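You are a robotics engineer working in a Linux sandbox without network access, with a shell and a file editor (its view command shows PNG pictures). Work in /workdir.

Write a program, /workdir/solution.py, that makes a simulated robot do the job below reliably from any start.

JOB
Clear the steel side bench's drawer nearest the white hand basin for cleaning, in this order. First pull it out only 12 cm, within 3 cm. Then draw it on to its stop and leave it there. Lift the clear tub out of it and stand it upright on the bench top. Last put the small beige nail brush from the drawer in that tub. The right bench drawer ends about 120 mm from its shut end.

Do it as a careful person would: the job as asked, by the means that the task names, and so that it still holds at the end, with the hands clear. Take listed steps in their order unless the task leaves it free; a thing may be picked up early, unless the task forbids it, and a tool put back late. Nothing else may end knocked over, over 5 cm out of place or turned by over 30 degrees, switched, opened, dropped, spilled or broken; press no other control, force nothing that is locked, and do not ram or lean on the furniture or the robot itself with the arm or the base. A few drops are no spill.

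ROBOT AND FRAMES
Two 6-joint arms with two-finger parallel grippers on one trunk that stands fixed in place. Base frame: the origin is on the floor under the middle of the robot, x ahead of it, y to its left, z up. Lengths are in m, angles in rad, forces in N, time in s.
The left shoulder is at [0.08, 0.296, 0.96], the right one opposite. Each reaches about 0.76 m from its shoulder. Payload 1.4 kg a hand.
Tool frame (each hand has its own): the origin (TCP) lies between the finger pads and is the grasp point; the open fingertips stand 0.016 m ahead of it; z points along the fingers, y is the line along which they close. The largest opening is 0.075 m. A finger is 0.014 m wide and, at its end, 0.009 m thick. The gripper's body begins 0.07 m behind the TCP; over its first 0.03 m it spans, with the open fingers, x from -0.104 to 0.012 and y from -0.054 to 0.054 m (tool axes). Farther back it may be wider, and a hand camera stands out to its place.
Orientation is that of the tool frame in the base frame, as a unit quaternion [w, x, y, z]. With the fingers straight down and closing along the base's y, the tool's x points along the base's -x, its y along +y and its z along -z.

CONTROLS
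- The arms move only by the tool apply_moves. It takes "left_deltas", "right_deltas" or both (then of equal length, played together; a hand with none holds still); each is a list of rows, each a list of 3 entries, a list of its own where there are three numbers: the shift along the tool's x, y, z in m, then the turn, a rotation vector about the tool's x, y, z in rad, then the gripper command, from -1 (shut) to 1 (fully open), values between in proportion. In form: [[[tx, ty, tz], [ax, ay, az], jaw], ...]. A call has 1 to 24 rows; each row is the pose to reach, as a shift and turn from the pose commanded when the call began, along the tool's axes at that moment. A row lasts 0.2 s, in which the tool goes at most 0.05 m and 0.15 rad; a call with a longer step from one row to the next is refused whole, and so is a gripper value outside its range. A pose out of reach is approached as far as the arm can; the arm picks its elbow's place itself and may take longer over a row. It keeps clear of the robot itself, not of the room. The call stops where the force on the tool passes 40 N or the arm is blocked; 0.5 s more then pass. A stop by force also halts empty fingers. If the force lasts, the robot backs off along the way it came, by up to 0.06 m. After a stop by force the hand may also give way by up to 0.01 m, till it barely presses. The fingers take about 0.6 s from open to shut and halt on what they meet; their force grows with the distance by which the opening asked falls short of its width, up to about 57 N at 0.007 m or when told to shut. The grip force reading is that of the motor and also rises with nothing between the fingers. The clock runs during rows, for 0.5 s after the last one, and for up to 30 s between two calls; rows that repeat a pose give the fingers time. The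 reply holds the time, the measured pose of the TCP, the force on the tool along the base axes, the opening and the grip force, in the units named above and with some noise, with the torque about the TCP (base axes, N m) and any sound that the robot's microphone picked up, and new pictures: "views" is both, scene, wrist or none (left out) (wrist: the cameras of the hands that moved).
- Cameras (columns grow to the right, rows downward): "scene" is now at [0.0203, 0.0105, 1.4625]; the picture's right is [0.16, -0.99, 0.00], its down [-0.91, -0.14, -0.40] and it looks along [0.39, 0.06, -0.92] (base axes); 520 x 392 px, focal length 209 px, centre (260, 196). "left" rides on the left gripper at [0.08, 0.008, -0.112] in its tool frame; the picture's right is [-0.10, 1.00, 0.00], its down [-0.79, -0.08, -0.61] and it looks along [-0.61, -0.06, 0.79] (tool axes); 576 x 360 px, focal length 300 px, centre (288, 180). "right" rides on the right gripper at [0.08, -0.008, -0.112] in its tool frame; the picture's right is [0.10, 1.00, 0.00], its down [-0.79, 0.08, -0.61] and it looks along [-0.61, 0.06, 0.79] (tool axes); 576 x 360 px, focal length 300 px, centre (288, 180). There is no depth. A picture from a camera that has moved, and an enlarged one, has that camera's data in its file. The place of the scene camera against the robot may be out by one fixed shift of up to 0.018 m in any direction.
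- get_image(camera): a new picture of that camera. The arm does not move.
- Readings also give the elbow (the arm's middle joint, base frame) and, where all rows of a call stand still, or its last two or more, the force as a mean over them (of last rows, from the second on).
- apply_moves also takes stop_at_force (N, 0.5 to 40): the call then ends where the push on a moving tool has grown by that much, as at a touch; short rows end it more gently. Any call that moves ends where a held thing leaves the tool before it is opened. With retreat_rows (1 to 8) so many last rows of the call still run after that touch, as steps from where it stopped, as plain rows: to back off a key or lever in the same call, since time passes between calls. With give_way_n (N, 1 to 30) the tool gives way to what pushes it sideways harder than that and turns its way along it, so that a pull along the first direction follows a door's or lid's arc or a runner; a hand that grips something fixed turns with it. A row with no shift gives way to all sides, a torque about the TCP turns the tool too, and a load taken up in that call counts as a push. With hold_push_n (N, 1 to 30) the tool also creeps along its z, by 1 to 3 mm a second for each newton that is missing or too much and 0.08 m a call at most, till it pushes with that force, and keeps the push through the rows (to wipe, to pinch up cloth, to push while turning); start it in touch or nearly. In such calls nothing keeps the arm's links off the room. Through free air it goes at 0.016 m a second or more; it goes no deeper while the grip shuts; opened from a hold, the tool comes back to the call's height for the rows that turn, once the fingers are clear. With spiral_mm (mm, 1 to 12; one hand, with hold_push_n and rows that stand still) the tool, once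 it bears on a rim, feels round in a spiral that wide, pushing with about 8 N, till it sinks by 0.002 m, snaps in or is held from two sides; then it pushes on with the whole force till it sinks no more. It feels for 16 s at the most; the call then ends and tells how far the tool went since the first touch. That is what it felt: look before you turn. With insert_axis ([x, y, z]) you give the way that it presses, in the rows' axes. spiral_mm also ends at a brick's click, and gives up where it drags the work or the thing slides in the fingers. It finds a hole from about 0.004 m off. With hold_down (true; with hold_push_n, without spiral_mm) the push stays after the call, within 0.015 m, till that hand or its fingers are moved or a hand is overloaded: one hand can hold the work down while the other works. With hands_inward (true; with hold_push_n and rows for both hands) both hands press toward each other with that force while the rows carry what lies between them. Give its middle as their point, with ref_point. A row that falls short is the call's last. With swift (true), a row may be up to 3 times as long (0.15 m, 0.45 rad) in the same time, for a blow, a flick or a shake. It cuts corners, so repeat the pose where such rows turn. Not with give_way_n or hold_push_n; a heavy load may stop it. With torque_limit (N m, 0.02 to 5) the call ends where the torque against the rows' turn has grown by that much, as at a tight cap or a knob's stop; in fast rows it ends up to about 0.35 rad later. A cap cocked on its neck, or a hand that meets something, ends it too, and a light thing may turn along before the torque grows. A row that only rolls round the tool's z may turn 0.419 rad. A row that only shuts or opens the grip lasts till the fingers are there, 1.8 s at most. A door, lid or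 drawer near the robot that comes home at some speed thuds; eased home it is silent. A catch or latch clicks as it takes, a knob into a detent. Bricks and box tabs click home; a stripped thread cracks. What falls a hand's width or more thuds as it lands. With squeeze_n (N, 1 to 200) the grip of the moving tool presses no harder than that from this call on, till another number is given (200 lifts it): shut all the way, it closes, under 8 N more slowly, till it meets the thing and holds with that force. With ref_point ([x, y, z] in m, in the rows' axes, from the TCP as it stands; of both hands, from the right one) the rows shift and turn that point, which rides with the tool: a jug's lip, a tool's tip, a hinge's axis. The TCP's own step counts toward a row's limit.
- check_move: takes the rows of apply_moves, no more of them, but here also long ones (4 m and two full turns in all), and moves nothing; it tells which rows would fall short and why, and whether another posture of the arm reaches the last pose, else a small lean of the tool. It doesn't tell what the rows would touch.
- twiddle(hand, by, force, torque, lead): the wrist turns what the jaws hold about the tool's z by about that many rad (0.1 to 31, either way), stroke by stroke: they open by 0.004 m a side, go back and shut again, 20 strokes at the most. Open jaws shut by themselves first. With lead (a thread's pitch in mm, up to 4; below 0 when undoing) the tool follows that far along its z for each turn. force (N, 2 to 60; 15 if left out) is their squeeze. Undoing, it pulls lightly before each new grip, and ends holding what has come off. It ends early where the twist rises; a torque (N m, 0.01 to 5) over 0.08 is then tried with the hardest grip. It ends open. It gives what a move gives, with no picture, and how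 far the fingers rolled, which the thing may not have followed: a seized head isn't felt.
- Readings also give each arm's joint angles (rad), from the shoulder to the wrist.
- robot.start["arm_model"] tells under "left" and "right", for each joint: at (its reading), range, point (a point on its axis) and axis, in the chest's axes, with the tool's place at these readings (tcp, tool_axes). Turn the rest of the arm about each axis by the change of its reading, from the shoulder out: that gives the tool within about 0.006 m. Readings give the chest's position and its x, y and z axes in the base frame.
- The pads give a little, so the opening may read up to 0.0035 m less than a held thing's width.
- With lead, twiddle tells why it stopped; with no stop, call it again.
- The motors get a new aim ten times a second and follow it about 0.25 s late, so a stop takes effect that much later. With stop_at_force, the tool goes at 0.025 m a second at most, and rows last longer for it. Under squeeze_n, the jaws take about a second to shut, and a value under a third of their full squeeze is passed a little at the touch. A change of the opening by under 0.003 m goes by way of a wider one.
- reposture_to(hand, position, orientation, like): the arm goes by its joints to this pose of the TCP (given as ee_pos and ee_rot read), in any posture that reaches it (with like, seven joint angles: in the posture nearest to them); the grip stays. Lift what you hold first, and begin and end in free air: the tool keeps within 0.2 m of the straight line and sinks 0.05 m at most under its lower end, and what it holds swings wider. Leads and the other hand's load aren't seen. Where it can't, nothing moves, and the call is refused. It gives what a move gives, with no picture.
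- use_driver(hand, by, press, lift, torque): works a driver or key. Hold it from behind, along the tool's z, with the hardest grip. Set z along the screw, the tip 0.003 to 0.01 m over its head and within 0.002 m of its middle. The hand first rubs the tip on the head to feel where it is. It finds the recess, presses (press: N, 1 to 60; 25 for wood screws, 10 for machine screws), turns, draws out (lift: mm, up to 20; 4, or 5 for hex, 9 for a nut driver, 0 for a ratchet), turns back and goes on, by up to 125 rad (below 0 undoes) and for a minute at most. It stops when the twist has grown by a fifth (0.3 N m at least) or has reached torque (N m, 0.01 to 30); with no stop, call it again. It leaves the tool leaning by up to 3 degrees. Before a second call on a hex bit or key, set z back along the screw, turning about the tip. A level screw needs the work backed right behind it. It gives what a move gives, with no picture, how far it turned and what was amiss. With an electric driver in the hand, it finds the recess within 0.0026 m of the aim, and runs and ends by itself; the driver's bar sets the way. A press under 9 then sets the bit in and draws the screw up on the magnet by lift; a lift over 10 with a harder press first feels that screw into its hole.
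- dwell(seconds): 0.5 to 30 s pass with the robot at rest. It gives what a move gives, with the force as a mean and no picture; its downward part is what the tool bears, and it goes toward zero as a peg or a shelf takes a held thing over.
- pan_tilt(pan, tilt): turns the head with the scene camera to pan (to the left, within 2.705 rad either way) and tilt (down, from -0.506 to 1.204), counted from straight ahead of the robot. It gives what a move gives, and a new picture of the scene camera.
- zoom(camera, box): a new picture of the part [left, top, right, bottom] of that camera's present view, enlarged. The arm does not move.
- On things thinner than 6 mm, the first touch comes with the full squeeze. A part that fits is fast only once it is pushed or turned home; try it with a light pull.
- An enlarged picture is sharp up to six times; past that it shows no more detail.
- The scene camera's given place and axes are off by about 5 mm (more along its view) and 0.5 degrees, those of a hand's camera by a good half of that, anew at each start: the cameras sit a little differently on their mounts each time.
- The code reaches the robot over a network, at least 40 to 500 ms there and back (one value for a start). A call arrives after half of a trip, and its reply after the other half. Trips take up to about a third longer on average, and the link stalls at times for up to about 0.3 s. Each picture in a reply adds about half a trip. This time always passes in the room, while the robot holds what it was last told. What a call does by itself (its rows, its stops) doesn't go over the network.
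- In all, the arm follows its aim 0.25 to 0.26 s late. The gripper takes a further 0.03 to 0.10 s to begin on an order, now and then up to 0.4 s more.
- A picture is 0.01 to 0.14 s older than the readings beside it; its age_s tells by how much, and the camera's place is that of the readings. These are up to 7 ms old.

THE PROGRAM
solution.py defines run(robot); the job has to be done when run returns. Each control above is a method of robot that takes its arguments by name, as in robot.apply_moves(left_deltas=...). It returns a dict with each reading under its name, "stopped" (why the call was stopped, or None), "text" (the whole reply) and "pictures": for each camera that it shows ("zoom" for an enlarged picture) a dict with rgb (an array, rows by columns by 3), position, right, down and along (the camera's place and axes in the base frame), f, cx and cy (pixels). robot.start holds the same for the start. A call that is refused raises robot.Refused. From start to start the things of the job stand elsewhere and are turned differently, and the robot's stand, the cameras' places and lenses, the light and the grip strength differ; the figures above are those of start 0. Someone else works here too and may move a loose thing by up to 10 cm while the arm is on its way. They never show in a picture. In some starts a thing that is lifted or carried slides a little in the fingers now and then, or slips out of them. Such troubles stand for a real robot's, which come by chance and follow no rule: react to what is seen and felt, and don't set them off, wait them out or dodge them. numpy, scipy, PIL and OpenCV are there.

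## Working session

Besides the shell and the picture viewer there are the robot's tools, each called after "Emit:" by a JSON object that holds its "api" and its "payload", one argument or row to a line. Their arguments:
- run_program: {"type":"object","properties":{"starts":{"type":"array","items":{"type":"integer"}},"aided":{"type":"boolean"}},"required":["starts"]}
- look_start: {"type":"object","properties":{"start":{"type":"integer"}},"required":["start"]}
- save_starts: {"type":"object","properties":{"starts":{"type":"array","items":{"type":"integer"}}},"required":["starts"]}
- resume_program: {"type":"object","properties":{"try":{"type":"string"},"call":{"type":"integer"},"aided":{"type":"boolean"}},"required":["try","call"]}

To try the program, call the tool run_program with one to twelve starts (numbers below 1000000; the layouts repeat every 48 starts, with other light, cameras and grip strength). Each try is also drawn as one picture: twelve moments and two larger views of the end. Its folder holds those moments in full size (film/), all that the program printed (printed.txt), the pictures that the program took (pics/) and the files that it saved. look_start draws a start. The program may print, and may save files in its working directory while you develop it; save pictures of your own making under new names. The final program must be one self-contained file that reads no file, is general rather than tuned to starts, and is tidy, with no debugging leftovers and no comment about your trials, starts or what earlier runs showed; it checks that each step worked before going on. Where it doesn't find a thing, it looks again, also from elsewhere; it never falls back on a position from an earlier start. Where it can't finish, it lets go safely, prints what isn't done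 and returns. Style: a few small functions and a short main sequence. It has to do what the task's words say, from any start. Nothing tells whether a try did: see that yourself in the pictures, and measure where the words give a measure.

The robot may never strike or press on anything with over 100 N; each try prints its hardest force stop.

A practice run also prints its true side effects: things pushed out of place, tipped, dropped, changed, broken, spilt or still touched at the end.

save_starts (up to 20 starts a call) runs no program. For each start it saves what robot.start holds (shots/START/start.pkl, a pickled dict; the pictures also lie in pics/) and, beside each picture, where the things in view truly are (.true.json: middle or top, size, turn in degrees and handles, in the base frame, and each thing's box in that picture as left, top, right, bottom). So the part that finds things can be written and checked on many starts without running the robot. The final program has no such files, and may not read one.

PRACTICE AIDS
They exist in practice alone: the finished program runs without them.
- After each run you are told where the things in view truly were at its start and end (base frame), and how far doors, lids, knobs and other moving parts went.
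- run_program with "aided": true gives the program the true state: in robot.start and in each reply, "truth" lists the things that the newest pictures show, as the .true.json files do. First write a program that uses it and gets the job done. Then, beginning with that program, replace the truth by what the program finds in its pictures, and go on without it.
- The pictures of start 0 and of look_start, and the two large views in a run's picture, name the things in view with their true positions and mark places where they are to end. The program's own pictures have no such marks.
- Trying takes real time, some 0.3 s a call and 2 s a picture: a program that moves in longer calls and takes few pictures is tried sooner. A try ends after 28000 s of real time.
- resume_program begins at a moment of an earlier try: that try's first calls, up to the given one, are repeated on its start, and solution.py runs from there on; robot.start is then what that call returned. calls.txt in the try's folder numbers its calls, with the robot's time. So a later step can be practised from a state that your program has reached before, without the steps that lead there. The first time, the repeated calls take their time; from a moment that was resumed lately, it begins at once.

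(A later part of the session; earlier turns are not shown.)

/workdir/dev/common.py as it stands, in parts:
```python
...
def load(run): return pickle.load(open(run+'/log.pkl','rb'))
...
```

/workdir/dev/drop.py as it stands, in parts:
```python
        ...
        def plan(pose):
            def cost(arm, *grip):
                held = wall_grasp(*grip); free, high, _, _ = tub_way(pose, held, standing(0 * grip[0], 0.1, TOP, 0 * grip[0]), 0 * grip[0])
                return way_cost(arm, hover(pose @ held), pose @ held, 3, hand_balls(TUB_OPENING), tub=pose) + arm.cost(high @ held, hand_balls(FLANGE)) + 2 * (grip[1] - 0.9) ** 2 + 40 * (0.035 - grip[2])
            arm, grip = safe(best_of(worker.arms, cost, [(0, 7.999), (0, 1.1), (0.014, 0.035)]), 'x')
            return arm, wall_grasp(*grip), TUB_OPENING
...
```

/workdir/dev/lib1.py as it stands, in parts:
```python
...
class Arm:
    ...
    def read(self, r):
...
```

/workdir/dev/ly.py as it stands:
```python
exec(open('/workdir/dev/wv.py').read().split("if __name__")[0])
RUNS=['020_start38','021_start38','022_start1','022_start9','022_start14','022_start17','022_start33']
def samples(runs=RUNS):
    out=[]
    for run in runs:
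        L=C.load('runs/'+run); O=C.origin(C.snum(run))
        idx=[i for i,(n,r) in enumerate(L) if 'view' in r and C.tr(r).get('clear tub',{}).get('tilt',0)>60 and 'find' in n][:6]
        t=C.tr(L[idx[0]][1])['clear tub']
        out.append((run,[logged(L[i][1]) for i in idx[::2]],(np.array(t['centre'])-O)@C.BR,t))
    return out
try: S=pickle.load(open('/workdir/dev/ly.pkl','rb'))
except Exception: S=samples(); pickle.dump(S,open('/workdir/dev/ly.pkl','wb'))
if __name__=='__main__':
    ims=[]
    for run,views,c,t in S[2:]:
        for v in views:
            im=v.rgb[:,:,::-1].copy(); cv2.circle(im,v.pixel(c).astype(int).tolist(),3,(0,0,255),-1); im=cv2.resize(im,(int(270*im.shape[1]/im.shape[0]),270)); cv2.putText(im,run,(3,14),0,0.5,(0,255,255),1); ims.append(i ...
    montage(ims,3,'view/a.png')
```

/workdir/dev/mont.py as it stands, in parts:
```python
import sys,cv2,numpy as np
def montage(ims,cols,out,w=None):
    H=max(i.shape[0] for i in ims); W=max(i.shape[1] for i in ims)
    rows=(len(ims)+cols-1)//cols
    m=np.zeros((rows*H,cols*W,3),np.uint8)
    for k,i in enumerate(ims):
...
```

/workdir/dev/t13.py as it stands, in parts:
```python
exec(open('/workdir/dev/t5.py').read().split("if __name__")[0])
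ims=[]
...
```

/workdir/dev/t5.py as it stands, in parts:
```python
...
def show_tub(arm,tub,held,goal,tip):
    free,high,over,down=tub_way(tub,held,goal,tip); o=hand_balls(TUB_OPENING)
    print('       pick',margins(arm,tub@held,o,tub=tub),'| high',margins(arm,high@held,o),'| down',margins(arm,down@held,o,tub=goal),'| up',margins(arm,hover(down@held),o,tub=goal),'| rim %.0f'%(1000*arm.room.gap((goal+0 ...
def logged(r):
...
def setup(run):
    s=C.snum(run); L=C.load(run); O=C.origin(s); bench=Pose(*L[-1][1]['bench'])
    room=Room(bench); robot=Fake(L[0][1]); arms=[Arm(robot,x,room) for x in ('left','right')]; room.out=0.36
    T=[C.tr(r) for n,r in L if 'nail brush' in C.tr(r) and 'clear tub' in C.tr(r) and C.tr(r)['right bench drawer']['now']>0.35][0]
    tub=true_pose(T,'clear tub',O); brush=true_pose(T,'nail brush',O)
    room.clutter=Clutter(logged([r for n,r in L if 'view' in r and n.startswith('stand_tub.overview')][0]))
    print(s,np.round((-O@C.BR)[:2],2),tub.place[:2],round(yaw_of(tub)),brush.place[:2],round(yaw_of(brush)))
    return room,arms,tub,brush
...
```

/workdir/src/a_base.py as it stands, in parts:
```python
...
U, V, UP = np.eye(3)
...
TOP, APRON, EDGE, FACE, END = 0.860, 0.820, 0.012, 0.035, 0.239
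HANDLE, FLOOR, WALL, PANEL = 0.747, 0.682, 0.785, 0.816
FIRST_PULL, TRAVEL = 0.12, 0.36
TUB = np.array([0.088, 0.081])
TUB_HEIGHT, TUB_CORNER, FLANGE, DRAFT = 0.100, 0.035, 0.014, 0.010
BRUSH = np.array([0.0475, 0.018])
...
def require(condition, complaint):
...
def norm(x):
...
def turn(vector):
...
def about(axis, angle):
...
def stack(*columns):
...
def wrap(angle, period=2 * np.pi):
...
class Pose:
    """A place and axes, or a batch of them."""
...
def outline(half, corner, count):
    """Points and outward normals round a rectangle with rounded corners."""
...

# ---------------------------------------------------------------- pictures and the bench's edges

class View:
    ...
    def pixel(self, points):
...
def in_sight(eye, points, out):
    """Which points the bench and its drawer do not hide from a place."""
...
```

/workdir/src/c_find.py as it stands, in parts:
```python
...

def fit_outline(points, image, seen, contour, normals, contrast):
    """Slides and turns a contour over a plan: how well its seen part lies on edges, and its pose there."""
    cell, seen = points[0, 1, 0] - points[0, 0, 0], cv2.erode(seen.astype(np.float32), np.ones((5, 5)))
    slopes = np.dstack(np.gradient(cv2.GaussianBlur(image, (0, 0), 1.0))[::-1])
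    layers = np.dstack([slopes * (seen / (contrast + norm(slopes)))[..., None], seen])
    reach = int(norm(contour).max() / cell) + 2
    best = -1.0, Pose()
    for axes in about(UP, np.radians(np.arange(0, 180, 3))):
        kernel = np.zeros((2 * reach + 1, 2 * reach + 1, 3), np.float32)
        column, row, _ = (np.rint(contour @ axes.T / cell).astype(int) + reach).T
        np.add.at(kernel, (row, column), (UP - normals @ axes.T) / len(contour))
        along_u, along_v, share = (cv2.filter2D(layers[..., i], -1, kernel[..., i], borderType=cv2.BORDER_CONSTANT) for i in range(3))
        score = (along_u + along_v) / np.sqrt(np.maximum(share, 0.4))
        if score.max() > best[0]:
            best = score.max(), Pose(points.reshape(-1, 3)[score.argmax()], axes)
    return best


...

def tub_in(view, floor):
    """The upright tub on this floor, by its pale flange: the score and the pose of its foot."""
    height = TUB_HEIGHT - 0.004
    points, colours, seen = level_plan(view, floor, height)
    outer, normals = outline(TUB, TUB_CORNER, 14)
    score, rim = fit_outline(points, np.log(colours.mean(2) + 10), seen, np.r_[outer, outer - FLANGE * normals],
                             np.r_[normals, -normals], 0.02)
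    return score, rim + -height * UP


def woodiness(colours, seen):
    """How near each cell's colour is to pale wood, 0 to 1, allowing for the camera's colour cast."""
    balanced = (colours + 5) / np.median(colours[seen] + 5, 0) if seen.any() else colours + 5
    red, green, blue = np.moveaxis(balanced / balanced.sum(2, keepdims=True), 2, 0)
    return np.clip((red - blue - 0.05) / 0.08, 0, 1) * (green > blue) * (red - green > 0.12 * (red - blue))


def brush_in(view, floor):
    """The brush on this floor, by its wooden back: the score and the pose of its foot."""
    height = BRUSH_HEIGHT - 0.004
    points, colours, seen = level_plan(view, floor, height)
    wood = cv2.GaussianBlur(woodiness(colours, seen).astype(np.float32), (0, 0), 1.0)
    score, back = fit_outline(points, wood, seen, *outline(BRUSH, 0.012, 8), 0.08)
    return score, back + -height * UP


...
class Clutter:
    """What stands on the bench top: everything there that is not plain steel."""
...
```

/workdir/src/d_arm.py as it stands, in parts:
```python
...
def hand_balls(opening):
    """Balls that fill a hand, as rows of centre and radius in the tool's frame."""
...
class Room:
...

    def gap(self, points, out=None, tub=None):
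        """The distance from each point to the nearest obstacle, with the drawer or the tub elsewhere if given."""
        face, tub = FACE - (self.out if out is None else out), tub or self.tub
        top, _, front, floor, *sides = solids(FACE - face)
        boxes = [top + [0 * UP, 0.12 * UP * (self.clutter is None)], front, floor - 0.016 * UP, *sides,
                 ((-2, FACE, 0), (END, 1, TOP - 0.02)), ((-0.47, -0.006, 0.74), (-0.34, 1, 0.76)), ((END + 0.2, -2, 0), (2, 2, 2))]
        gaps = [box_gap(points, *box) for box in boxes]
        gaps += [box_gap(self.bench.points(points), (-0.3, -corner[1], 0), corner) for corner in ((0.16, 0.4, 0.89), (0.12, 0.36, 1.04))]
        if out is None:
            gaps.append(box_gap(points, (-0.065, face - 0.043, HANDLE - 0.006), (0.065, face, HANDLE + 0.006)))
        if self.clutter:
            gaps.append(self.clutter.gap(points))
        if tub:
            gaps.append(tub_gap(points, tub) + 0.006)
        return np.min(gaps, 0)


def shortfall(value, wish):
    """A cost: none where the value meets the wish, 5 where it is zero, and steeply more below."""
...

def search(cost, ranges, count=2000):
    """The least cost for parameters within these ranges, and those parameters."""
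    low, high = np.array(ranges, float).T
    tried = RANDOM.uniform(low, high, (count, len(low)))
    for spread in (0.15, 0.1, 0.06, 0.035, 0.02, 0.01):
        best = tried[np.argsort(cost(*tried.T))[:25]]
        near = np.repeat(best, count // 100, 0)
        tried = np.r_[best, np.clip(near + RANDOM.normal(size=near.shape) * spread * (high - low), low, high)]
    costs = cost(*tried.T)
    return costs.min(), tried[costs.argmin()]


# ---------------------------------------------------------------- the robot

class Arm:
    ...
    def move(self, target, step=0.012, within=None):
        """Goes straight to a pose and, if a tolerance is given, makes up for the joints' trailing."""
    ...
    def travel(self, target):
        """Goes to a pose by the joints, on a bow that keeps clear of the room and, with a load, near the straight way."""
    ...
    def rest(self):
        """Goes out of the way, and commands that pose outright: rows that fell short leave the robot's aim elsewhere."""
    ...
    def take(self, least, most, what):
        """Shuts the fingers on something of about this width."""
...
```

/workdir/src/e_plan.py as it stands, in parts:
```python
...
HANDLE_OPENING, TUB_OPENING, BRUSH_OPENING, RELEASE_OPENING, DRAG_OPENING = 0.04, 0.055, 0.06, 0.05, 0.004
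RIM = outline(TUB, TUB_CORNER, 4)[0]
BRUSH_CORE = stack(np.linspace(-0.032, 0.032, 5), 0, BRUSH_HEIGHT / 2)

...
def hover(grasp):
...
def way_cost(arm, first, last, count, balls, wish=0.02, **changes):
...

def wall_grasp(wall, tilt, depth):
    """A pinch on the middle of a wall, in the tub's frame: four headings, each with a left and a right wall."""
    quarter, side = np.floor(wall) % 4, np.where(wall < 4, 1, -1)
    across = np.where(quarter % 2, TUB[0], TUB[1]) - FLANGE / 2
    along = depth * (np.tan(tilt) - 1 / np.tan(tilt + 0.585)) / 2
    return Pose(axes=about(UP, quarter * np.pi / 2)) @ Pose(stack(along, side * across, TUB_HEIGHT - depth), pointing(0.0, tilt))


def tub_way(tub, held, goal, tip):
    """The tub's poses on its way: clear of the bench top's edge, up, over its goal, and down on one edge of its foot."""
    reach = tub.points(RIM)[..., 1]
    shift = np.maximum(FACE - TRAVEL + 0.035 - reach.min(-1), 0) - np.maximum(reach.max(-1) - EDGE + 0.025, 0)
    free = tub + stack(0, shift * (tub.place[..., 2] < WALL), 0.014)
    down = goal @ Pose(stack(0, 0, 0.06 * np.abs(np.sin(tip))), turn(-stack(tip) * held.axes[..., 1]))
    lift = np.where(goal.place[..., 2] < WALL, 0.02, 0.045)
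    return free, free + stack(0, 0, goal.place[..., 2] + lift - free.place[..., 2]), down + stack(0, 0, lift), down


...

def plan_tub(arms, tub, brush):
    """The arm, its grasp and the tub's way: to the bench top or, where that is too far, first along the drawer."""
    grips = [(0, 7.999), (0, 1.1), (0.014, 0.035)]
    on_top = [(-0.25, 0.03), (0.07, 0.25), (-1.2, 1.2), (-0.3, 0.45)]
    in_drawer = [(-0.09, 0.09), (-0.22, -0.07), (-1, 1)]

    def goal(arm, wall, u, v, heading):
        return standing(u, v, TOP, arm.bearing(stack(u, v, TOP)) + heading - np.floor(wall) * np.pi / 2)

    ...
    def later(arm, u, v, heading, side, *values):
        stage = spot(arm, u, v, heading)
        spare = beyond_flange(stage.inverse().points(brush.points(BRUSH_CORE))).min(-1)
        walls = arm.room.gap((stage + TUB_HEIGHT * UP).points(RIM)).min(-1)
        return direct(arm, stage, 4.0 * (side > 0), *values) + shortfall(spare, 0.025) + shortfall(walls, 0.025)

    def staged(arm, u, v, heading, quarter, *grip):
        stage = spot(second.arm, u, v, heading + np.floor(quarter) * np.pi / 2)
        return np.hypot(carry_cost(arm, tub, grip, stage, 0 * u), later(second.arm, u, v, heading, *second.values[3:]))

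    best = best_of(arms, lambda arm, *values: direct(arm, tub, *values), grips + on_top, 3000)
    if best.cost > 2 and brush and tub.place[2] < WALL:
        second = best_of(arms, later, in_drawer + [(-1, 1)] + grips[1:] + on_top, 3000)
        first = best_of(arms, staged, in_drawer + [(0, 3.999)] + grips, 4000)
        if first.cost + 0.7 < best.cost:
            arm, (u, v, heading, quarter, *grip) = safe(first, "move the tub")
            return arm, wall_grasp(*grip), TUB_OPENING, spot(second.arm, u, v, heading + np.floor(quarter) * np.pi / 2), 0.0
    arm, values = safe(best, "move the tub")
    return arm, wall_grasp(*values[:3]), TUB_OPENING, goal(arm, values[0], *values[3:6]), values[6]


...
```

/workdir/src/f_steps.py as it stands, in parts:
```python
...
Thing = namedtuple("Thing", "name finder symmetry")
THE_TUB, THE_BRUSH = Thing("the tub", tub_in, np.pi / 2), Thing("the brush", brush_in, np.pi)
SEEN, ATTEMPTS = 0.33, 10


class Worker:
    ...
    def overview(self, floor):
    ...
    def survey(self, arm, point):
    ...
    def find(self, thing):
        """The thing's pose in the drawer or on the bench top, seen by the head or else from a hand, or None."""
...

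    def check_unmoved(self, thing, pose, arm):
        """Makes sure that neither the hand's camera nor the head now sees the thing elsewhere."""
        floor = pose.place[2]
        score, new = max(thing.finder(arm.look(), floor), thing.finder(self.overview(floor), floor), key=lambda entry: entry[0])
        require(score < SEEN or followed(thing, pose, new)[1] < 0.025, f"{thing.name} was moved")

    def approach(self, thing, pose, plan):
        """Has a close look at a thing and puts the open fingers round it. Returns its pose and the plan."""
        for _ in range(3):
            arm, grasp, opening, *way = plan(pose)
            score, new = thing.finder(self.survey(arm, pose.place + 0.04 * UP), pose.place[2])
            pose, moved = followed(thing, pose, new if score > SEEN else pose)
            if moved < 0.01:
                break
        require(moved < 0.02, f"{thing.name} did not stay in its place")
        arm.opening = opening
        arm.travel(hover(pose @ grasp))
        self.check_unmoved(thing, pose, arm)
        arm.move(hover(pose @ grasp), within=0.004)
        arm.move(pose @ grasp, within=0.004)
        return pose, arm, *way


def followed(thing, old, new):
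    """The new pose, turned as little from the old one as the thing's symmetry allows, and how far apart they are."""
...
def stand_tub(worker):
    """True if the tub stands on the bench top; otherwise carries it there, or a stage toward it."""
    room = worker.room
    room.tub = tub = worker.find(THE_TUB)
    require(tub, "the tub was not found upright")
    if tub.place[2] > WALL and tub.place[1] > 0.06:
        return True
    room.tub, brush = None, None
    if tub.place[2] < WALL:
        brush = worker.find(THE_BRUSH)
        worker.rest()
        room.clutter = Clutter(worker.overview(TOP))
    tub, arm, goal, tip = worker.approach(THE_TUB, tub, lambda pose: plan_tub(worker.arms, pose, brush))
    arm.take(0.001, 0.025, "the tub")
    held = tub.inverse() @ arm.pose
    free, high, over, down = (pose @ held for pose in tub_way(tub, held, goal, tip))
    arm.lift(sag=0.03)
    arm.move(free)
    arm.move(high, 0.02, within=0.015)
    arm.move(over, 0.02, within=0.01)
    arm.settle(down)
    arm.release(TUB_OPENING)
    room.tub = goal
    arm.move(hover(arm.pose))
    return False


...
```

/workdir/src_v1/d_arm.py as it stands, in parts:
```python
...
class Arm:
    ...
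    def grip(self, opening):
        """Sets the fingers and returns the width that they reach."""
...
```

View /workdir/view/a.png

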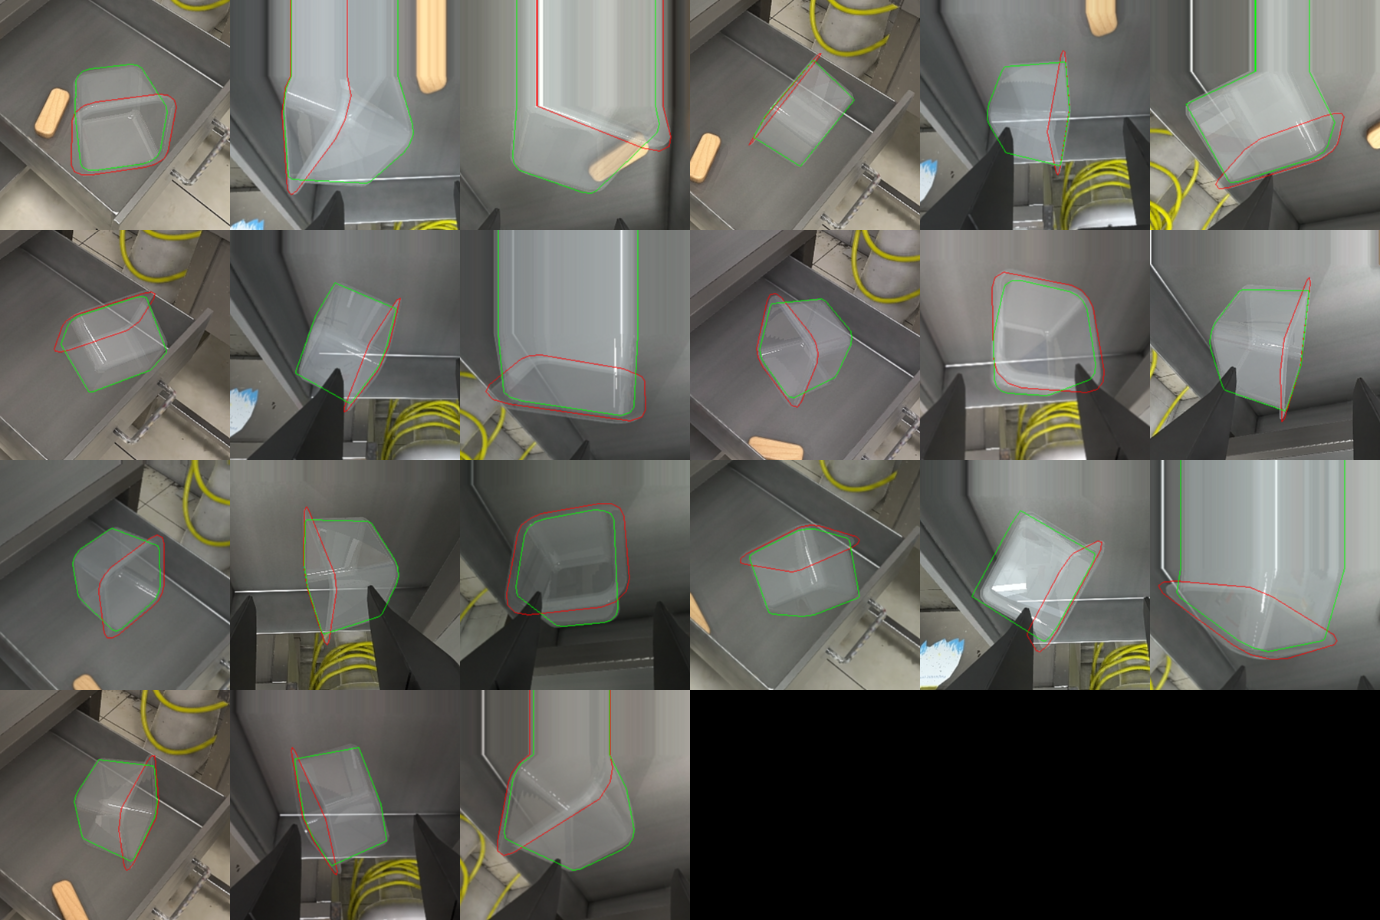

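```bash
cd /workdir; cp -r src src_v2; python3 - <<'E'
def sub(p,a,b):
    s=open(p).read(); assert s.count(a)==1,(p,a,s.count(a)); open(p,'w').write(s.replace(a,b))
def cut(p,a,b):
    s=open(p).read(); i=s.index(a); j=s.index(b,i) if b else len(s); open(p,'w').write(s[:i]+s[j:]); return s[i:j]
A,Cf,D,E,F=('src/%s.py'%n for n in ('a_base','c_find','d_arm','e_plan','f_steps'))
srch=cut(D,'def search(','\n# ---------------------------------------------------------------- the robot')
sub(D,'** 3\n\n\n\n#','** 3\n\n\n#') if '** 3\n\n\n\n#' in open(D).read() else None
sub(A,'''# ---------------------------------------------------------------- pictures and''',srch.rstrip()+'''


RIM = outline(TUB, TUB_CORNER, 4)[0] + TUB_HEIGHT * UP
SHELL = np.r_[outline(TUB - FLANGE, 0.028, 4)[0] + TUB_HEIGHT * UP, outline(TUB - FLANGE - DRAFT, 0.023, 4)[0]]


# ---------------------------------------------------------------- pictures and''')
cut(Cf,'def fit_outline','def tub_in')
sub(Cf,'def tub_in','''def edge_layers(image, seen, contrast, blur=1.0):
    """For each cell, the way in which the image brightens, shortened below this contrast, and whether it was seen."""
    seen = cv2.erode(seen.astype(np.float32), np.ones((5, 5)))
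    slopes = np.dstack(np.gradient(cv2.GaussianBlur(image, (0, 0), blur))[::-1])
    return np.dstack([slopes * (seen / (contrast + norm(slopes)))[..., None], seen])


def fit_outline(points, layers, contour, normals):
    """Slides and turns a contour over a plan: how well its seen part lies on edges, and its pose there."""
    cell, best = points[0, 1, 0] - points[0, 0, 0], (-1.0, Pose())
    reach, inset = int(norm(contour).max() / cell) + 2, int(0.8 * norm(contour).min() / cell)
    inner = np.s_[inset:-inset, inset:-inset]
    for axes in about(UP, np.radians(np.arange(0, 180, 3))):
        kernel = np.zeros((2 * reach + 1, 2 * reach + 1, 3), np.float32)
        column, row, _ = (np.rint(contour @ axes.T / cell).astype(int) + reach).T
        np.add.at(kernel, (row, column), (UP - normals @ axes.T) / len(contour))
        along_u, along_v, share = (cv2.filter2D(layers[..., i], -1, kernel[..., i], borderType=cv2.BORDER_CONSTANT) for i in range(3))
        score = ((along_u + along_v) / np.sqrt(np.maximum(share, 0.4)))[inner]
        if score.max() > best[0]:
            best = score.max(), Pose(points[inner].reshape(-1, 3)[score.argmax()], axes)
    return best


def area(floor):
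    """The corners of the open drawer or of the bench top's right part."""
    return np.array([(-0.185, -0.315), (0.185, 0.12)] if floor < WALL else [(-0.3, -0.05), (0.26, 0.45)])


def level_plan(view, floor, height):
    points, colours, seen = view.plan(*area(floor), floor + height, 0.002)
    return points, colours, seen & in_sight(view.place, points, TRAVEL)


def tub_in''')
sub(Cf,'''    score, rim = fit_outline(points, np.log(colours.mean(2) + 10), seen, np.r_[outer, outer - FLANGE * normals],
                             np.r_[normals, -normals], 0.02)
    return score, rim + -height * UP
''','''    layers = edge_layers(np.log(colours.mean(2) + 10), seen, 0.02)
    score, rim = fit_outline(points, layers, np.r_[outer, outer - FLANGE * normals], np.r_[normals, -normals])
    return score, rim + -height * UP


def paleness(pixels, layers):
    """How well the convex outline of each set of pixels lies on edges that brighten inward."""
    pixels, compass = pixels.astype(np.float32), about(UP, np.arange(24) * np.pi / 12)[:, :2, 0].astype(np.float32)
    corners = np.take_along_axis(pixels, (pixels @ compass.T).argmax(-2)[..., None], -2)
    sides = np.roll(corners, -1, -2) - corners
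    found = np.mean([cv2.remap(layers, corners + part * sides, None, cv2.INTER_LINEAR) for part in (0.1, 0.3, 0.5, 0.7, 0.9)], 0)
    return (sides[..., 0] * found[..., 1] - sides[..., 1] * found[..., 0]).sum(-1) / norm(sides).sum(-1)


def fallen_tub_in(views, floor):
    """The tub on its side on this floor, by the outlines of its flange and body in several pictures: score and pose."""
    layers = [sum(edge_layers(np.log(view.rgb.mean(2) + 10), view.seen, contrast, blur) / 2
                  for contrast, blur in ((0.012, 1.5), (0.007, 5))) for view in views]

    def pose(u, v, heading, roll):
        axes = about(UP, heading) @ about(U, 1.36) @ about(UP, roll)
        return Pose(stack(u, v, FLOOR * 0 + floor - (axes[..., 2, :] @ RIM.T).min(-1)), axes)

    def cost(*values):
        parts = [pose(*values).points(part) for part in (RIM, SHELL)]
        return -np.mean([paleness(view.pixel(part), layer) for view, layer in zip(views, layers) for part in parts], 0)

    least, values = search(cost, [*area(floor).T, (-3.3, 3.3), (-0.2, 3.3)], 30000)
    return -least, pose(*values)
'''.replace('FLOOR * 0 + ',''))
sub(Cf,"fit_outline(points, wood, seen, *outline(BRUSH, 0.012, 8), 0.08)","fit_outline(points, edge_layers(wood, seen, 0.08), *outline(BRUSH, 0.012, 8))")
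sub(E,"RIM = outline(TUB, TUB_CORNER, 4)[0]\n","")
sub(E,'''def wall_grasp(wall, tilt, depth):
    """A pinch on the middle of a wall, in the tub's frame: four headings, each with a left and a right wall."""''','''def wall_grasp(wall, tilt, depth, aside=0.0):
    """A pinch on or beside the middle of a wall, in the tub's frame: four headings, each with a left and a right wall."""''')
sub(E,"along = depth * (np.tan","along = aside + depth * (np.tan")
cut(E,'def tub_way','def plan_tub')
sub(E,'def plan_tub','''def upright(tub):
    return tub.axes[..., 2, 2] > 0.7


def tub_way(tub, held, goal, tip):
    """The tub's poses on its way: clear of the bench top's edge, up, over its goal, and down on one edge of its foot."""
    hull = tub.points(np.r_[RIM, SHELL])
    shift = np.maximum(FACE - TRAVEL + 0.035 - hull[..., 1].min(-1), 0) - np.maximum(hull[..., 1].max(-1) - EDGE + 0.025, 0)
    free = tub + stack(0, shift * (tub.place[..., 2] < WALL), 0.014)
    down = goal @ Pose(stack(0, 0, 0.06 * np.abs(np.sin(tip))), turn(-stack(tip) * held.axes[..., 1]))
    level = np.where((goal.place[..., 2] < WALL) & upright(tub), FLOOR + 0.02, TOP + 0.045)
    return free, free + stack(0, 0, level - 0.014 - hull[..., 2].min(-1)), down + stack(0, 0, level - goal.place[..., 2]), down


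def carry_cost(arm, tub, grip, goal, tip):
    """The cost of taking the tub with this grip, carrying it to a goal and letting it go there."""
    held, opened, shut = wall_grasp(*grip), hand_balls(TUB_OPENING), hand_balls(FLANGE)
    free, high, over, down = tub_way(tub, held, goal, tip)
    rims = high.line(over, np.linspace(0.4, 1, 3)).points(RIM)
    rims[-1] = goal.points(RIM)
    rims[..., 2] = np.maximum(rims[-1, ..., 2], np.where(upright(tub), 0, TOP)[..., None])
    return (way_cost(arm, tub @ hover(held), tub @ held, 3, opened, tub=tub)
            + np.maximum(arm.cost(free @ held, shut), way_cost(arm, high @ held, over @ held, 4, shut))
            + way_cost(arm, down @ held, hover(down @ held), 3, opened, tub=goal)
            + shortfall(arm.room.gap(rims).min((0, -1)), 0.045) + 40 * (0.035 - grip[2]) + 5 * tip ** 2)


def plan_tub''')
sub(E,"arm.room.gap((stage + TUB_HEIGHT * UP).points(RIM))","arm.room.gap(stage.points(RIM))")
sub(E,'''        return np.hypot(carry_cost(arm, tub, grip, stage, 0 * u), later(second.arm, u, v, heading, *second.values[3:]))''',
'''        now = carry_cost(arm, tub, grip, stage, 0 * u) + (10 if upright(tub) else 60) * np.abs(grip[3])
        return np.hypot(now, later(second.arm, u, v, heading, *second.values[3:]))''')
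sub(E,"in_drawer + [(0, 3.999)] + grips, 4000)","in_drawer + [(0, 3.999)] + grips + [(-0.03, 0.01)], 4000)")
sub(D,"boxes = [top + [0 * UP, 0.12 * UP * (self.clutter is None)], front","boxes = [top + [-0.003 * V, 0.12 * UP * (self.clutter is None)], front")
sub(F,'''    def check_unmoved(''','''    def find_fallen(self):
        """The pose of the tub on its side, seen by the head and from both hands, or None."""
        for floor, middle in self.MIDDLES.items():
            self.rest()
            score, pose = fallen_tub_in([self.overview(floor)] + [self.survey(arm, middle) for arm in self.arms], floor)
            if score > 0.3:
                return pose
        return None

    def check_unmoved(''')
E
sed -i 's/arm.room.gap((goal+0.1\*UP).points(RIM))/arm.room.gap(goal.points(RIM))/; s/margins(arm,tub@held,o,tub=tub)/margins(arm,tub@held,o,tub=tub)/' dev/t5.py
cat > dev/ly3.py <<'E'
exec(open("/workdir/dev/ly.py").read().rsplit("\nif __name__",1)[0])
P={}
for run,views,c,t in S:
    line=run
    for k in range(3):
        t0=time.time(); s,p=fallen_tub_in(views,FLOOR); line+=' | %.2f %s %s'%(s,np.round(1000*(p.points(0.05*UP[None])[0]-c)).astype(int),np.round(p.axes[:,2],2))
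    L=C.load('runs/'+run); idx=[i for i,(n,r) in enumerate(L) if 'view' in r and C.tr(r).get('clear tub',{}).get('tilt',0)>60 and 'find' in n][0]
    vs=[logged(r) for n,r in L[idx:] if 'view' in r][:6]
    print(line,'%.0fs'%(time.time()-t0),'top %.2f'%fallen_tub_in(vs[1::2],TOP)[0],'upright',[round(float(tub_in(v,(FLOOR,TOP)[i%2])[0]),2) for i,v in enumerate(vs)]); P[run]=(p.place,p.axes)
pickle.dump(P,open('/workdir/dev/lyp.pkl','wb'))
E
python3 dev/ly3.py
```

```text
020_start38 | 0.36 [1 2 1] [-0.61 -0.77  0.21] | 0.36 [2 1 0] [-0.62 -0.76  0.21] | 0.36 [2 1 0] [-0.61 -0.76  0.21] 10s top 0.31 upright [0.24, 0.23, 0.25, 0.24, 0.18, 0.22]
021_start38 | 0.35 [ 3 36 22] [-0.38 -0.9   0.21] | 0.35 [ 0 35 22] [-0.38 -0.9   0.21] | 0.35 [ 1 35 22] [-0.38 -0.9   0.21] 14s top 0.32 upright [0.17, 0.24, 0.26, 0.29, 0.21, 0.22]
022_start1 | 0.40 [-4 -3  3] [0.42 0.88 0.21] | 0.40 [-5 -2  2] [0.41 0.89 0.21] | 0.40 [-4 -3  2] [0.41 0.89 0.21] 15s top 0.31 upright [0.21, 0.22, 0.24, 0.26, 0.23, 0.24]
022_start9 | 0.52 [ 0 -1  1] [-0.92  0.34  0.21] | 0.52 [1 0 1] [-0.92  0.34  0.21] | 0.52 [ 0 -1  1] [-0.91  0.35  0.21] 11s top 0.28 upright [0.19, 0.23, 0.3, 0.25, 0.23, 0.21]
022_start14 | 0.52 [-2  1  0] [-0.05 -0.98  0.21] | 0.52 [-2  0  0] [-0.04 -0.98  0.21] | 0.52 [-1  1  0] [-0.04 -0.98  0.21] 12s top 0.23 upright [0.25, 0.24, 0.32, 0.24, 0.21, 0.18]
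022_start17 | 0.35 [-6 -6  8] [0.6  0.77 0.21] | 0.34 [-6 -6  8] [0.6  0.77 0.21] | 0.35 [-3  1  8] [0.52 0.83 0.21] 11s top 0.26 upright [0.18, 0.22, 0.19, 0.24, 0.23, 0.21]
022_start33 | 0.38 [1 2 0] [ 0.29 -0.93  0.21] | 0.38 [0 1 0] [ 0.29 -0.93  0.21] | 0.38 [1 1 0] [ 0.29 -0.93  0.21] 10s top 0.25 upright [0.18, 0.23, 0.3, 0.23, 0.23, 0.18]
```

```bash
cd /workdir; cat > dev/ly4.py <<'E'
exec(open("/workdir/dev/ly.py").read().rsplit("\nif __name__",1)[0])
def flux(pixels, layers):
    pixels, compass = pixels.astype(np.float32), about(UP, np.arange(24) * np.pi / 12)[:, :2, 0].astype(np.float32)
    corners = np.take_along_axis(pixels, (pixels @ compass.T).argmax(-2)[..., None], -2)
    sides = np.roll(corners, -1, -2) - corners
    found = np.mean([cv2.remap(layers, corners + part * sides, None, cv2.INTER_LINEAR) for part in (0.1, 0.3, 0.5, 0.7, 0.9)], 0)
    l=norm(sides)
    return np.array([(sides[..., 0] * found[..., 1] - sides[..., 1] * found[..., 0]).sum(-1), (l*found[...,2]).sum(-1), l.sum(-1)])
def mk(views,floor,scales,mode,foot=0.024,fc=0.023,pw=1):
    sh=np.r_[outline(TUB - FLANGE, 0.028, 4)[0] + TUB_HEIGHT * UP, outline(TUB - foot, fc, 4)[0]]
    layers=[sum(edge_layers(np.log(v.rgb.mean(2) + 10), v.seen, c, b)*w for c,b,w in scales) for v in views]
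    def pose(u, v, heading, roll):
        axes = about(UP, heading) @ about(U, 1.36) @ about(UP, roll)
        return Pose(stack(u, v, floor - (axes[..., 2, :] @ RIM.T).min(-1)), axes)
    def cost(*x):
        parts=[pose(*x).points(p) for p in (RIM,sh)]
        f=np.array([[flux(v.pixel(p),l) for p in parts] for v,l in zip(views,layers)])  # view, part, 3, N
        if mode=='len': f=f.sum(1); return -(f[:,0]/f[:,2]).mean(0)
        if mode=='seen': f=f.sum(1); return -(f[:,0]/np.sqrt(f[:,2]*np.maximum(f[:,1],0.4*f[:,2]))).mean(0)
        if mode=='all': f=(f/f[:,:,2:].sum(1,keepdims=True)).sum((0,1)); return -f[0]/np.sqrt(f[2]*np.maximum(f[1],0.4*f[2]))
    return pose,cost
T0={'020_start38':(-38,89),'021_start38':(184,181),'022_start1':(155,0),'022_start9':(-109,91),'022_start14':(-2,90),'022_start17':(143,40),'022_start33':(12,91)}
tops={}
for run,views,c,t in S:
    L=C.load('runs/'+run); idx=[i for i,(n,r) in enumerate(L) if 'view' in r and C.tr(r).get('clear tub',{}).get('tilt',0)>60 and 'find' in n][0]
    tops[run]=[logged(r) for n,r in L[idx:] if 'view' in r][1:6:2]
def trial(name,false=True,**kw):
    line=name.ljust(22)
    for run,views,c,t in S:
        pose,cost=mk(views,FLOOR,**kw); h,r=np.radians(T0[run]); p=pose(0,0,h,r); q=c-0.05*p.axes[:,2]
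        tr,x=search(cost,[(q[0]-.015,q[0]+.015),(q[1]-.015,q[1]+.015),(h-.15,h+.15),(r-.15,r+.15)],600)
        line+=' %.2f'%-tr
        if not false: continue
        def fc(*y): return cost(*y)+((np.hypot(y[0]-x[0],y[1]-x[1])<0.02)&(np.abs(wrap(y[2]-x[2]))<0.3))
        fa=search(fc,[*area(FLOOR).T,(-3.3,3.3),(-0.2,3.3)],8000)[0]
        to=search(mk(tops[run],TOP,**kw)[1],[*area(TOP).T,(-3.3,3.3),(-0.2,3.3)],8000)[0]
        line+='/%.2f/%.2f'%(-fa,-to)
    print(line,flush=True)
if __name__=='__main__':
    two=((0.012,1.5,.5),(0.007,5,.5))
    for foot,fc in ((0.024,0.023),(0.021,0.025),(0.024,0.015),(0.027,0.023),(0.024,0.03),(0.021,0.035)): trial('foot %.3f %.3f'%(foot,fc),False,scales=((0.012,1.5,1),),mode='all',foot=foot,fc=fc)
    trial('two len',scales=two,mode='len'); trial('two all',scales=two,mode='all')
    trial('fine all',scales=((0.012,1.5,1),),mode='all'); trial('fine lowc',scales=((0.005,1.5,1),),mode='all'); trial('mid lowc',scales=((0.003,2.5,1),),mode='all')
E
python3 dev/ly4.py
```

```text
foot 0.024 0.023       0.41 0.44 0.43 0.52 0.56 0.35 0.40
foot 0.021 0.025       0.40 0.42 0.43 0.49 0.52 0.32 0.37
foot 0.024 0.015       0.41 0.43 0.43 0.54 0.56 0.33 0.39
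foot 0.027 0.023       0.42 0.44 0.43 0.55 0.56 0.36 0.41
foot 0.024 0.030       0.42 0.44 0.44 0.53 0.55 0.36 0.40
foot 0.021 0.035       0.41 0.44 0.44 0.49 0.52 0.34 0.38
two len                0.36/0.24/0.31 0.42/0.35/0.32 0.42/0.29/0.31 0.53/0.40/0.29 0.53/0.36/0.23 0.36/0.32/0.26 0.40/0.32/0.25
two all                0.44/0.29/0.33 0.43/0.35/0.34 0.44/0.32/0.33 0.54/0.41/0.28 0.54/0.37/0.25 0.38/0.36/0.27 0.42/0.35/0.27
fine all               0.41/0.27/0.30 0.44/0.31/0.29 0.44/0.27/0.29 0.53/0.34/0.26 0.55/0.31/0.22 0.34/0.29/0.27 0.40/0.29/0.25
fine lowc              0.52/0.34/0.36 0.51/0.38/0.37 0.52/0.33/0.36 0.64/0.47/0.32 0.68/0.39/0.28 0.42/0.36/0.34 0.49/0.36/0.29
mid lowc               0.59/0.43/0.45 0.52/0.47/0.45 0.56/0.42/0.43 0.73/0.45/0.34 0.73/0.49/0.33 0.49/0.45/0.35 0.54/0.43/0.36
```

```bash
cd /workdir; python3 - <<'E'
def sub(p,a,b):
    s=open(p).read(); assert s.count(a)==1,(p,a,s.count(a)); open(p,'w').write(s.replace(a,b))
def cut(p,a,b):
    s=open(p).read(); i=s.index(a); j=s.index(b,i) if b else len(s); open(p,'w').write(s[:i]+s[j:]); return s[i:j]
A,Cf,D,E,F=('src/%s.py'%n for n in ('a_base','c_find','d_arm','e_plan','f_steps'))
sub(A,"SHELL = np.r_[outline(TUB - FLANGE, 0.028, 4)[0] + TUB_HEIGHT * UP, outline(TUB - FLANGE - DRAFT, 0.023, 4)[0]]",
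 "SHELL = np.r_[outline(TUB - FLANGE, 0.028, 4)[0] + TUB_HEIGHT * UP, outline(TUB - FLANGE - DRAFT, 0.028, 4)[0]]")
cut(Cf,'def paleness','def woodiness')
sub(Cf,'def woodiness','''def trace_round(pixels, layers):
    """Lengths round the convex outline of each set of pixels: on edges that brighten inward, seen, and in all."""
    pixels, compass = pixels.astype(np.float32), about(UP, np.arange(24) * np.pi / 12)[:, :2, 0].astype(np.float32)
    corners = np.take_along_axis(pixels, (pixels @ compass.T).argmax(-2)[..., None], -2)
    sides = np.roll(corners, -1, -2) - corners
    right, down, seen = np.mean([cv2.remap(layers, corners + part * sides, None, cv2.INTER_LINEAR).T
                                 for part in (0.1, 0.3, 0.5, 0.7, 0.9)], 0)
    x, y = sides.T
    return np.sum([x * down - y * right, seen * np.hypot(x, y), np.hypot(x, y)], 1)


def fallen_tub_in(views):
    """The tub on its side in the drawer, by the outlines of its flange and body in several pictures: score and pose."""
    layers = [sum(edge_layers(np.log(view.rgb.mean(2) + 10), view.seen, contrast, blur) * share
                  for contrast, blur, share in ((0.008, 1.5, 0.7), (0.007, 5, 0.3))) for view in views]

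    def pose(u, v, heading, roll):
        axes = about(UP, heading) @ about(U, 1.36) @ about(UP, roll)
        return Pose(stack(u, v, FLOOR - (axes[..., 2, :] @ RIM.T).min(-1)), axes)

    def cost(*values):
        parts = [pose(*values).points(part) for part in (RIM, SHELL)]
        fit, seen, length = sum(trace_round(view.pixel(part), layer) for view, layer in zip(views, layers) for part in parts)
        return -fit / np.sqrt(length * np.maximum(seen, 0.4 * length))

    least, values = search(cost, [(-0.17, 0.17), (-0.3, 0.05), (-3.3, 3.3), (-0.2, 3.3)], 30000)
    return -least, pose(*values)


def woodiness''')
cut(Cf,'def area(','def level_plan')
sub(Cf,'''def level_plan(view, floor, height):
    points, colours, seen = view.plan(*area(floor), floor + height, 0.002)
''','''def level_plan(view, floor, height):
    """The plan of the open drawer or of the bench top's right part, at a height above its floor."""
    low, high = ((-0.185, -0.315), (0.185, 0.12)) if floor < WALL else ((-0.3, -0.05), (0.26, 0.45))
    points, colours, seen = view.plan(low, high, floor + height, 0.002)
''')
cut(F,'    def find_fallen','    def check_unmoved')
sub(F,'    def check_unmoved','''    def find_fallen(self):
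        """The pose of the tub on its side in the drawer, seen by the head and from both hands, or None."""
        views = [self.survey(arm, self.MIDDLES[FLOOR]) for arm in self.arms]
        self.rest()
        score, pose = fallen_tub_in(views + [self.overview(FLOOR)])
        return pose if score > SEEN else None

    def check_unmoved''')
E
cat > dev/ly3.py <<'E'
exec(open("/workdir/dev/ly.py").read().rsplit("\nif __name__",1)[0])
P={}
for run,views,c,t in S:
    line=run
    for k in range(4):
        t0=time.time(); s,p=fallen_tub_in(views); line+=' | %.2f %s %.0f'%(s,np.round(1000*(p.points(0.05*UP[None])[0]-c)).astype(int),np.degrees(np.arctan2(*p.axes[1::-1,2])))
    print(line,'%.0fs'%(time.time()-t0)); P[run]=(p.place,p.axes)
pickle.dump(P,open('/workdir/dev/lyp.pkl','wb'))
E
python3 dev/ly3.py
```

```text
020_start38 | 0.44 [2 1 1] -128 | 0.45 [2 1 0] -128 | 0.45 [2 1 0] -128 | 0.45 [3 1 0] -129 11s
021_start38 | 0.45 [ 2 -1  0] 94 | 0.45 [ 1 -1  0] 94 | 0.45 [1 0 0] 94 | 0.45 [2 0 0] 94 13s
022_start1 | 0.47 [-3 -3  2] 65 | 0.47 [-4 -3  3] 64 | 0.47 [-4 -5  4] 64 | 0.47 [-4 -3  2] 65 13s
022_start9 | 0.57 [ 0 -1  0] 159 | 0.57 [-1 -1  1] 159 | 0.57 [ 0 -1  1] 160 | 0.57 [-1 -2  1] 159 12s
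022_start14 | 0.58 [-2  0  0] -92 | 0.58 [-1  0  0] -93 | 0.58 [-1  0  0] -93 | 0.58 [-1  0  0] -93 12s
022_start17 | 0.39 [-5 -6  8] 52 | 0.39 [-3  1  8] 58 | 0.39 [-1  0  8] 57 | 0.39 [-4 -7  8] 52 11s
022_start33 | 0.43 [1 1 0] -72 | 0.43 [0 2 1] -73 | 0.43 [-1  0  1] -74 | 0.44 [0 1 0] -73 12s
```

```bash
cd /workdir; cat > dev/ed.py <<'E'
def sub(p,a,b):
    s=open(p).read(); assert s.count(a)==1,(p,a,s.count(a)); open(p,'w').write(s.replace(a,b))
def cut(p,a,b):
    s=open(p).read(); i=s.index(a); j=s.index(b,i) if b else len(s); open(p,'w').write(s[:i]+s[j:]); return s[i:j]
A,B,Cf,D,E,F=('/workdir/src/%s.py'%n for n in ('a_base','b_chain','c_find','d_arm','e_plan','f_steps'))
E
python3 - <<'E'
exec(open('/workdir/dev/ed.py').read())
sub(D,'''    def gap(self, points, out=None, tub=None):
        """The distance from each point to the nearest obstacle, with the drawer or the tub elsewhere if given."""
        face, tub = FACE - (self.out if out is None else out), tub or self.tub
''','''    def gap(self, points, **changes):
        """The distance from each point to the nearest obstacle, with the drawer's travel or the tub changed if given."""
        face, tub = FACE - changes.get("out", self.out), changes.get("tub", self.tub)
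''')
sub(D,"        if out is None:\n","        if \"out\" not in changes:\n")
sub(E,"np.maximum(arm.cost(free @ held, shut), way_cost(arm, high @ held, over @ held, 4, shut))","np.maximum(arm.cost(free @ held, shut, tub=None), way_cost(arm, high @ held, over @ held, 4, shut, tub=None))")
sub(E,"arm.room.gap(rims)","arm.room.gap(rims, tub=None)")
sub(E,"arm.room.gap(stage.points(RIM))","arm.room.gap(stage.points(RIM), tub=None)")
sub(F,'''THE_TUB, THE_BRUSH = Thing("the tub", tub_in, np.pi / 2), Thing("the brush", brush_in, np.pi)
''','''THE_TUB, THE_BRUSH = Thing("the tub", tub_in, np.pi / 2), Thing("the brush", brush_in, np.pi)
THE_FALLEN_TUB = Thing("the fallen tub", lambda view, floor: (0.0, None), 0.0)  # One picture is too little to place it.
''')
sub(F,'''        arm.travel(hover(pose @ grasp))
        self.check_unmoved(thing, pose, arm)
        arm.move(hover(pose @ grasp), within=0.004)
''','''        arm.travel(pose @ hover(grasp))
        self.check_unmoved(thing, pose, arm)
        arm.move(pose @ hover(grasp), within=0.004)
''')
sub(F,'''            pose, moved = followed(thing, pose, new if score > SEEN else pose)
''','''            pose, moved = followed(thing, pose, new) if score > SEEN else (pose, 0.0)
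''')
cut(F,'    room.tub = tub = worker.find(THE_TUB)','    arm.take(0.001')
sub(F,'    arm.take(0.001','''    room.tub = tub = worker.find(THE_TUB) or worker.find_fallen()
    require(tub, "the tub was not found")
    if tub.place[2] > WALL and tub.place[1] > 0.06:
        return True
    brush, thing = None, THE_TUB if upright(tub) else THE_FALLEN_TUB
    if tub.place[2] < WALL:
        brush = worker.find(THE_BRUSH)
        worker.rest()
        room.clutter = Clutter(worker.overview(TOP))
    tub, arm, goal, tip = worker.approach(thing, tub, lambda pose: plan_tub(worker.arms, pose, brush))
    arm.take(0.001''')
E
cat > dev/ly5.py <<'E'
exec(open('/workdir/dev/t5.py').read().rsplit("\nif __name__",1)[0].replace("n.startswith('stand_tub.overview')","n in ('stand_tub.overview','overview')").replace("arm.room.gap(goal.points(RIM))","arm.room.gap(goal.points(RIM),tub=None)"))
P=pickle.load(open('/workdir/dev/lyp.pkl','rb'))
for run in sys.argv[1:] or P:
    room,arms,_,brush=setup('runs/'+run); tub=Pose(*P[run]); print('  lying',tub.place.round(3),tub.axes[:,2].round(2))
    arm,held,_,goal,tip=plan_tub(arms,tub,brush); show_tub(arm,tub,held,goal,tip); print('   ->',goal.place.round(3),'fingers',(tub@held).axes[:,2].round(2),(tub@held).place.round(3))
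E
python3 dev/ly5.py
```

```text
Traceback (most recent call last):
  File "/workdir/dev/ly5.py", line 4, in <module>
    room,arms,_,brush=setup('runs/'+run); tub=Pose(*P[run]); print('  lying',tub.place.round(3),tub.axes[:,2].round(2))
                      ~~~~~^^^^^^^^^^^^^
  File "<string>", line 23, in setup
IndexError: list index out of range
```

```bash
cd /workdir; cat > dev/ly5.py <<'E'
exec(open('/workdir/dev/t5.py').read().rsplit("\nif __name__",1)[0].replace("n.startswith('stand_tub.overview')","n in ('stand_tub.overview','stand_tub.overview.look','overview.look','overview')").replace("arm.room.gap(goal.points(RIM))","arm.room.gap(goal.points(RIM),tub=None)"))
P=pickle.load(open('/workdir/dev/lyp.pkl','rb'))
for run in sys.argv[1:] or P:
    room,arms,_,brush=setup('runs/'+run); tub=Pose(*P[run]); print('  lying',tub.place.round(3),tub.axes[:,2].round(2))
    arm,held,_,goal,tip=plan_tub(arms,tub,brush); show_tub(arm,tub,held,goal,tip); print('   ->',goal.place.round(3),'fingers',(tub@held).axes[:,2].round(2),(tub@held).place.round(3))
E
python3 dev/ly5.py
```

```text
Traceback (most recent call last):
  File "/workdir/dev/ly5.py", line 4, in <module>
    room,arms,_,brush=setup('runs/'+run); tub=Pose(*P[run]); print('  lying',tub.place.round(3),tub.axes[:,2].round(2))
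                      ~~~~~^^^^^^^^^^^^^
  File "<string>", line 23, in setup
IndexError: list index out of range
```

```bash
cd /workdir; python3 - <<'E'
exec(open('/workdir/dev/src.py').read())
for run in ('020_start38','022_start1'):
    L=C.load('runs/'+run); print([(i,n) for i,(n,r) in enumerate(L) if 'view' in r][:22])
    print([i for i,(n,r) in enumerate(L) if 'nail brush' in C.tr(r) and 'clear tub' in C.tr(r) and C.tr(r)['right bench drawer']['now']>0.35][:3])
E
sed -n 22,24p dev/t5.py; cat dev/common.py | head -30
```

```text
[(2, '__init__.find_bench._enlarged'), (8, 'pull_drawer.look'), (10, 'pull_drawer.look'), (20, 'pull_drawer.overview.look._enlarged'), (21, 'pull_drawer.overview.look._enlarged'), (23, 'pull_drawer.look'), (25, 'pull_drawer.look'), (39, 'pull_drawer.overview.look._enlarged'), (40, 'stand_tub.find.overview.look._enlarged'), (41, 'stand_tub.find.overview.look._enlarged'), (42, 'stand_tub.find.overview.look._enlarged'), (43, 'stand_tub.find.overview.look._enlarged'), (44, 'stand_tub.overview.look._enlarged'), (46, 'stand_tub.approach.survey.look'), (48, 'stand_tub.approach.check_unmoved.look'), (49, 'stand_tub.approach.check_unmoved.overview.look._enlarged'), (64, 'stand_tub.find.overview.look._enlarged'), (65, 'stand_tub.find.overview.look._enlarged'), (67, 'stand_tub.find.survey.look'), (69, 'stand_tub.find.survey.look'), (72, 'stand_tub.find.survey.look'), (74, 'stand_tub.find.survey.look')]
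[39, 40, 41]
[(2, '__init__.find_bench._enlarged'), (9, 'pull_drawer.look'), (11, 'pull_drawer.look'), (25, 'pull_drawer.overview.look._enlarged'), (26, 'find.overview.look._enlarged'), (27, 'find.overview.look._enlarged'), (28, 'overview.look._enlarged'), (30, 'approach.survey.look'), (32, 'approach.check_unmoved.look'), (33, 'approach.check_unmoved.overview.look._enlarged'), (49, 'find.overview.look._enlarged'), (50, 'find.overview.look._enlarged'), (52, 'approach.survey.look'), (54, 'approach.check_unmoved.look'), (55, 'approach.check_unmoved.overview.look._enlarged'), (71, 'find.overview.look._enlarged'), (72, 'find.overview.look._enlarged'), (74, 'approach.survey.look'), (76, 'approach.check_unmoved.look'), (77, 'approach.check_unmoved.overview.look._enlarged'), (93, 'find.overview.look._enlarged'), (94, 'find.overview.look._enlarged')]
[25, 26, 27]
    tub=true_pose(T,'clear tub',O); brush=true_pose(T,'nail brush',O)
    room.clutter=Clutter(logged([r for n,r in L if 'view' in r and n.startswith('stand_tub.overview')][0]))
    print(s,np.round((-O@C.BR)[:2],2),tub.place[:2],round(yaw_of(tub)),brush.place[:2],round(yaw_of(brush)))
import sys; sys.path.insert(0,'/workdir/dev')
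exec(open('/workdir/dev/lib0.py').read()+open('/workdir/dev/lib1.py').read())
import cv2,glob,json
from mont import montage
np.set_printoptions(precision=3,suppress=True,linewidth=160)
U=unit([1,-1,0]); V=unit([1,1,0]); BR=np.column_stack([U,V,UP])
def load(run): return pickle.load(open(run+'/log.pkl','rb'))
def get(L,n,i=0): return [r for m,r in L if m==n][i]
def tr(r): return {t['name']:t for t in r.get('truth',[])}
def origin(start):
    t=json.load(open(f'/workdir/shots/{start%48}/pics/000_scene.true.json'))['things']
    h=np.array([x for x in t if x['name']=='right bench drawer'][0]['handles'][0]); h[2]=0
    return h
def snum(run): return int(run.rstrip('/').split('start')[-1].split('_')[0])
def rect(pic,O,A,B,ar,br,S=1000,grid=0.02,gamma=0.8):
    a,b=np.meshgrid(np.arange(*ar,1/S),np.arange(br[1],br[0],-1/S))
    uv=project(pic,O+a[...,None]*A+b[...,None]*B).astype(np.float32)
    im=cv2.remap(pic['rgb'][:,:,::-1],uv[...,0],uv[...,1],cv2.INTER_CUBIC)
    im=(255*(im/255.)**gamma).astype(np.uint8)
    if grid:
        ga=np.arange(np.ceil(ar[0]/grid),ar[1]/grid)*grid; gb=np.arange(np.ceil(br[0]/grid),br[1]/grid)*grid
        for x in ga:
            for y in gb: cv2.circle(im,(int(round((x-ar[0])*S)),int(round((br[1]-y)*S))),1,(0,0,255),-1)
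        for x in ga[::2]: cv2.putText(im,'%d'%round(x*100),(int((x-ar[0])*S)-8,12),0,0.4,(0,255,255))
        for y in gb[::2]: cv2.putText(im,'%d'%round(y*100),(2,int((br[1]-y)*S)+4),0,0.4,(0,255,255))
    return im
```

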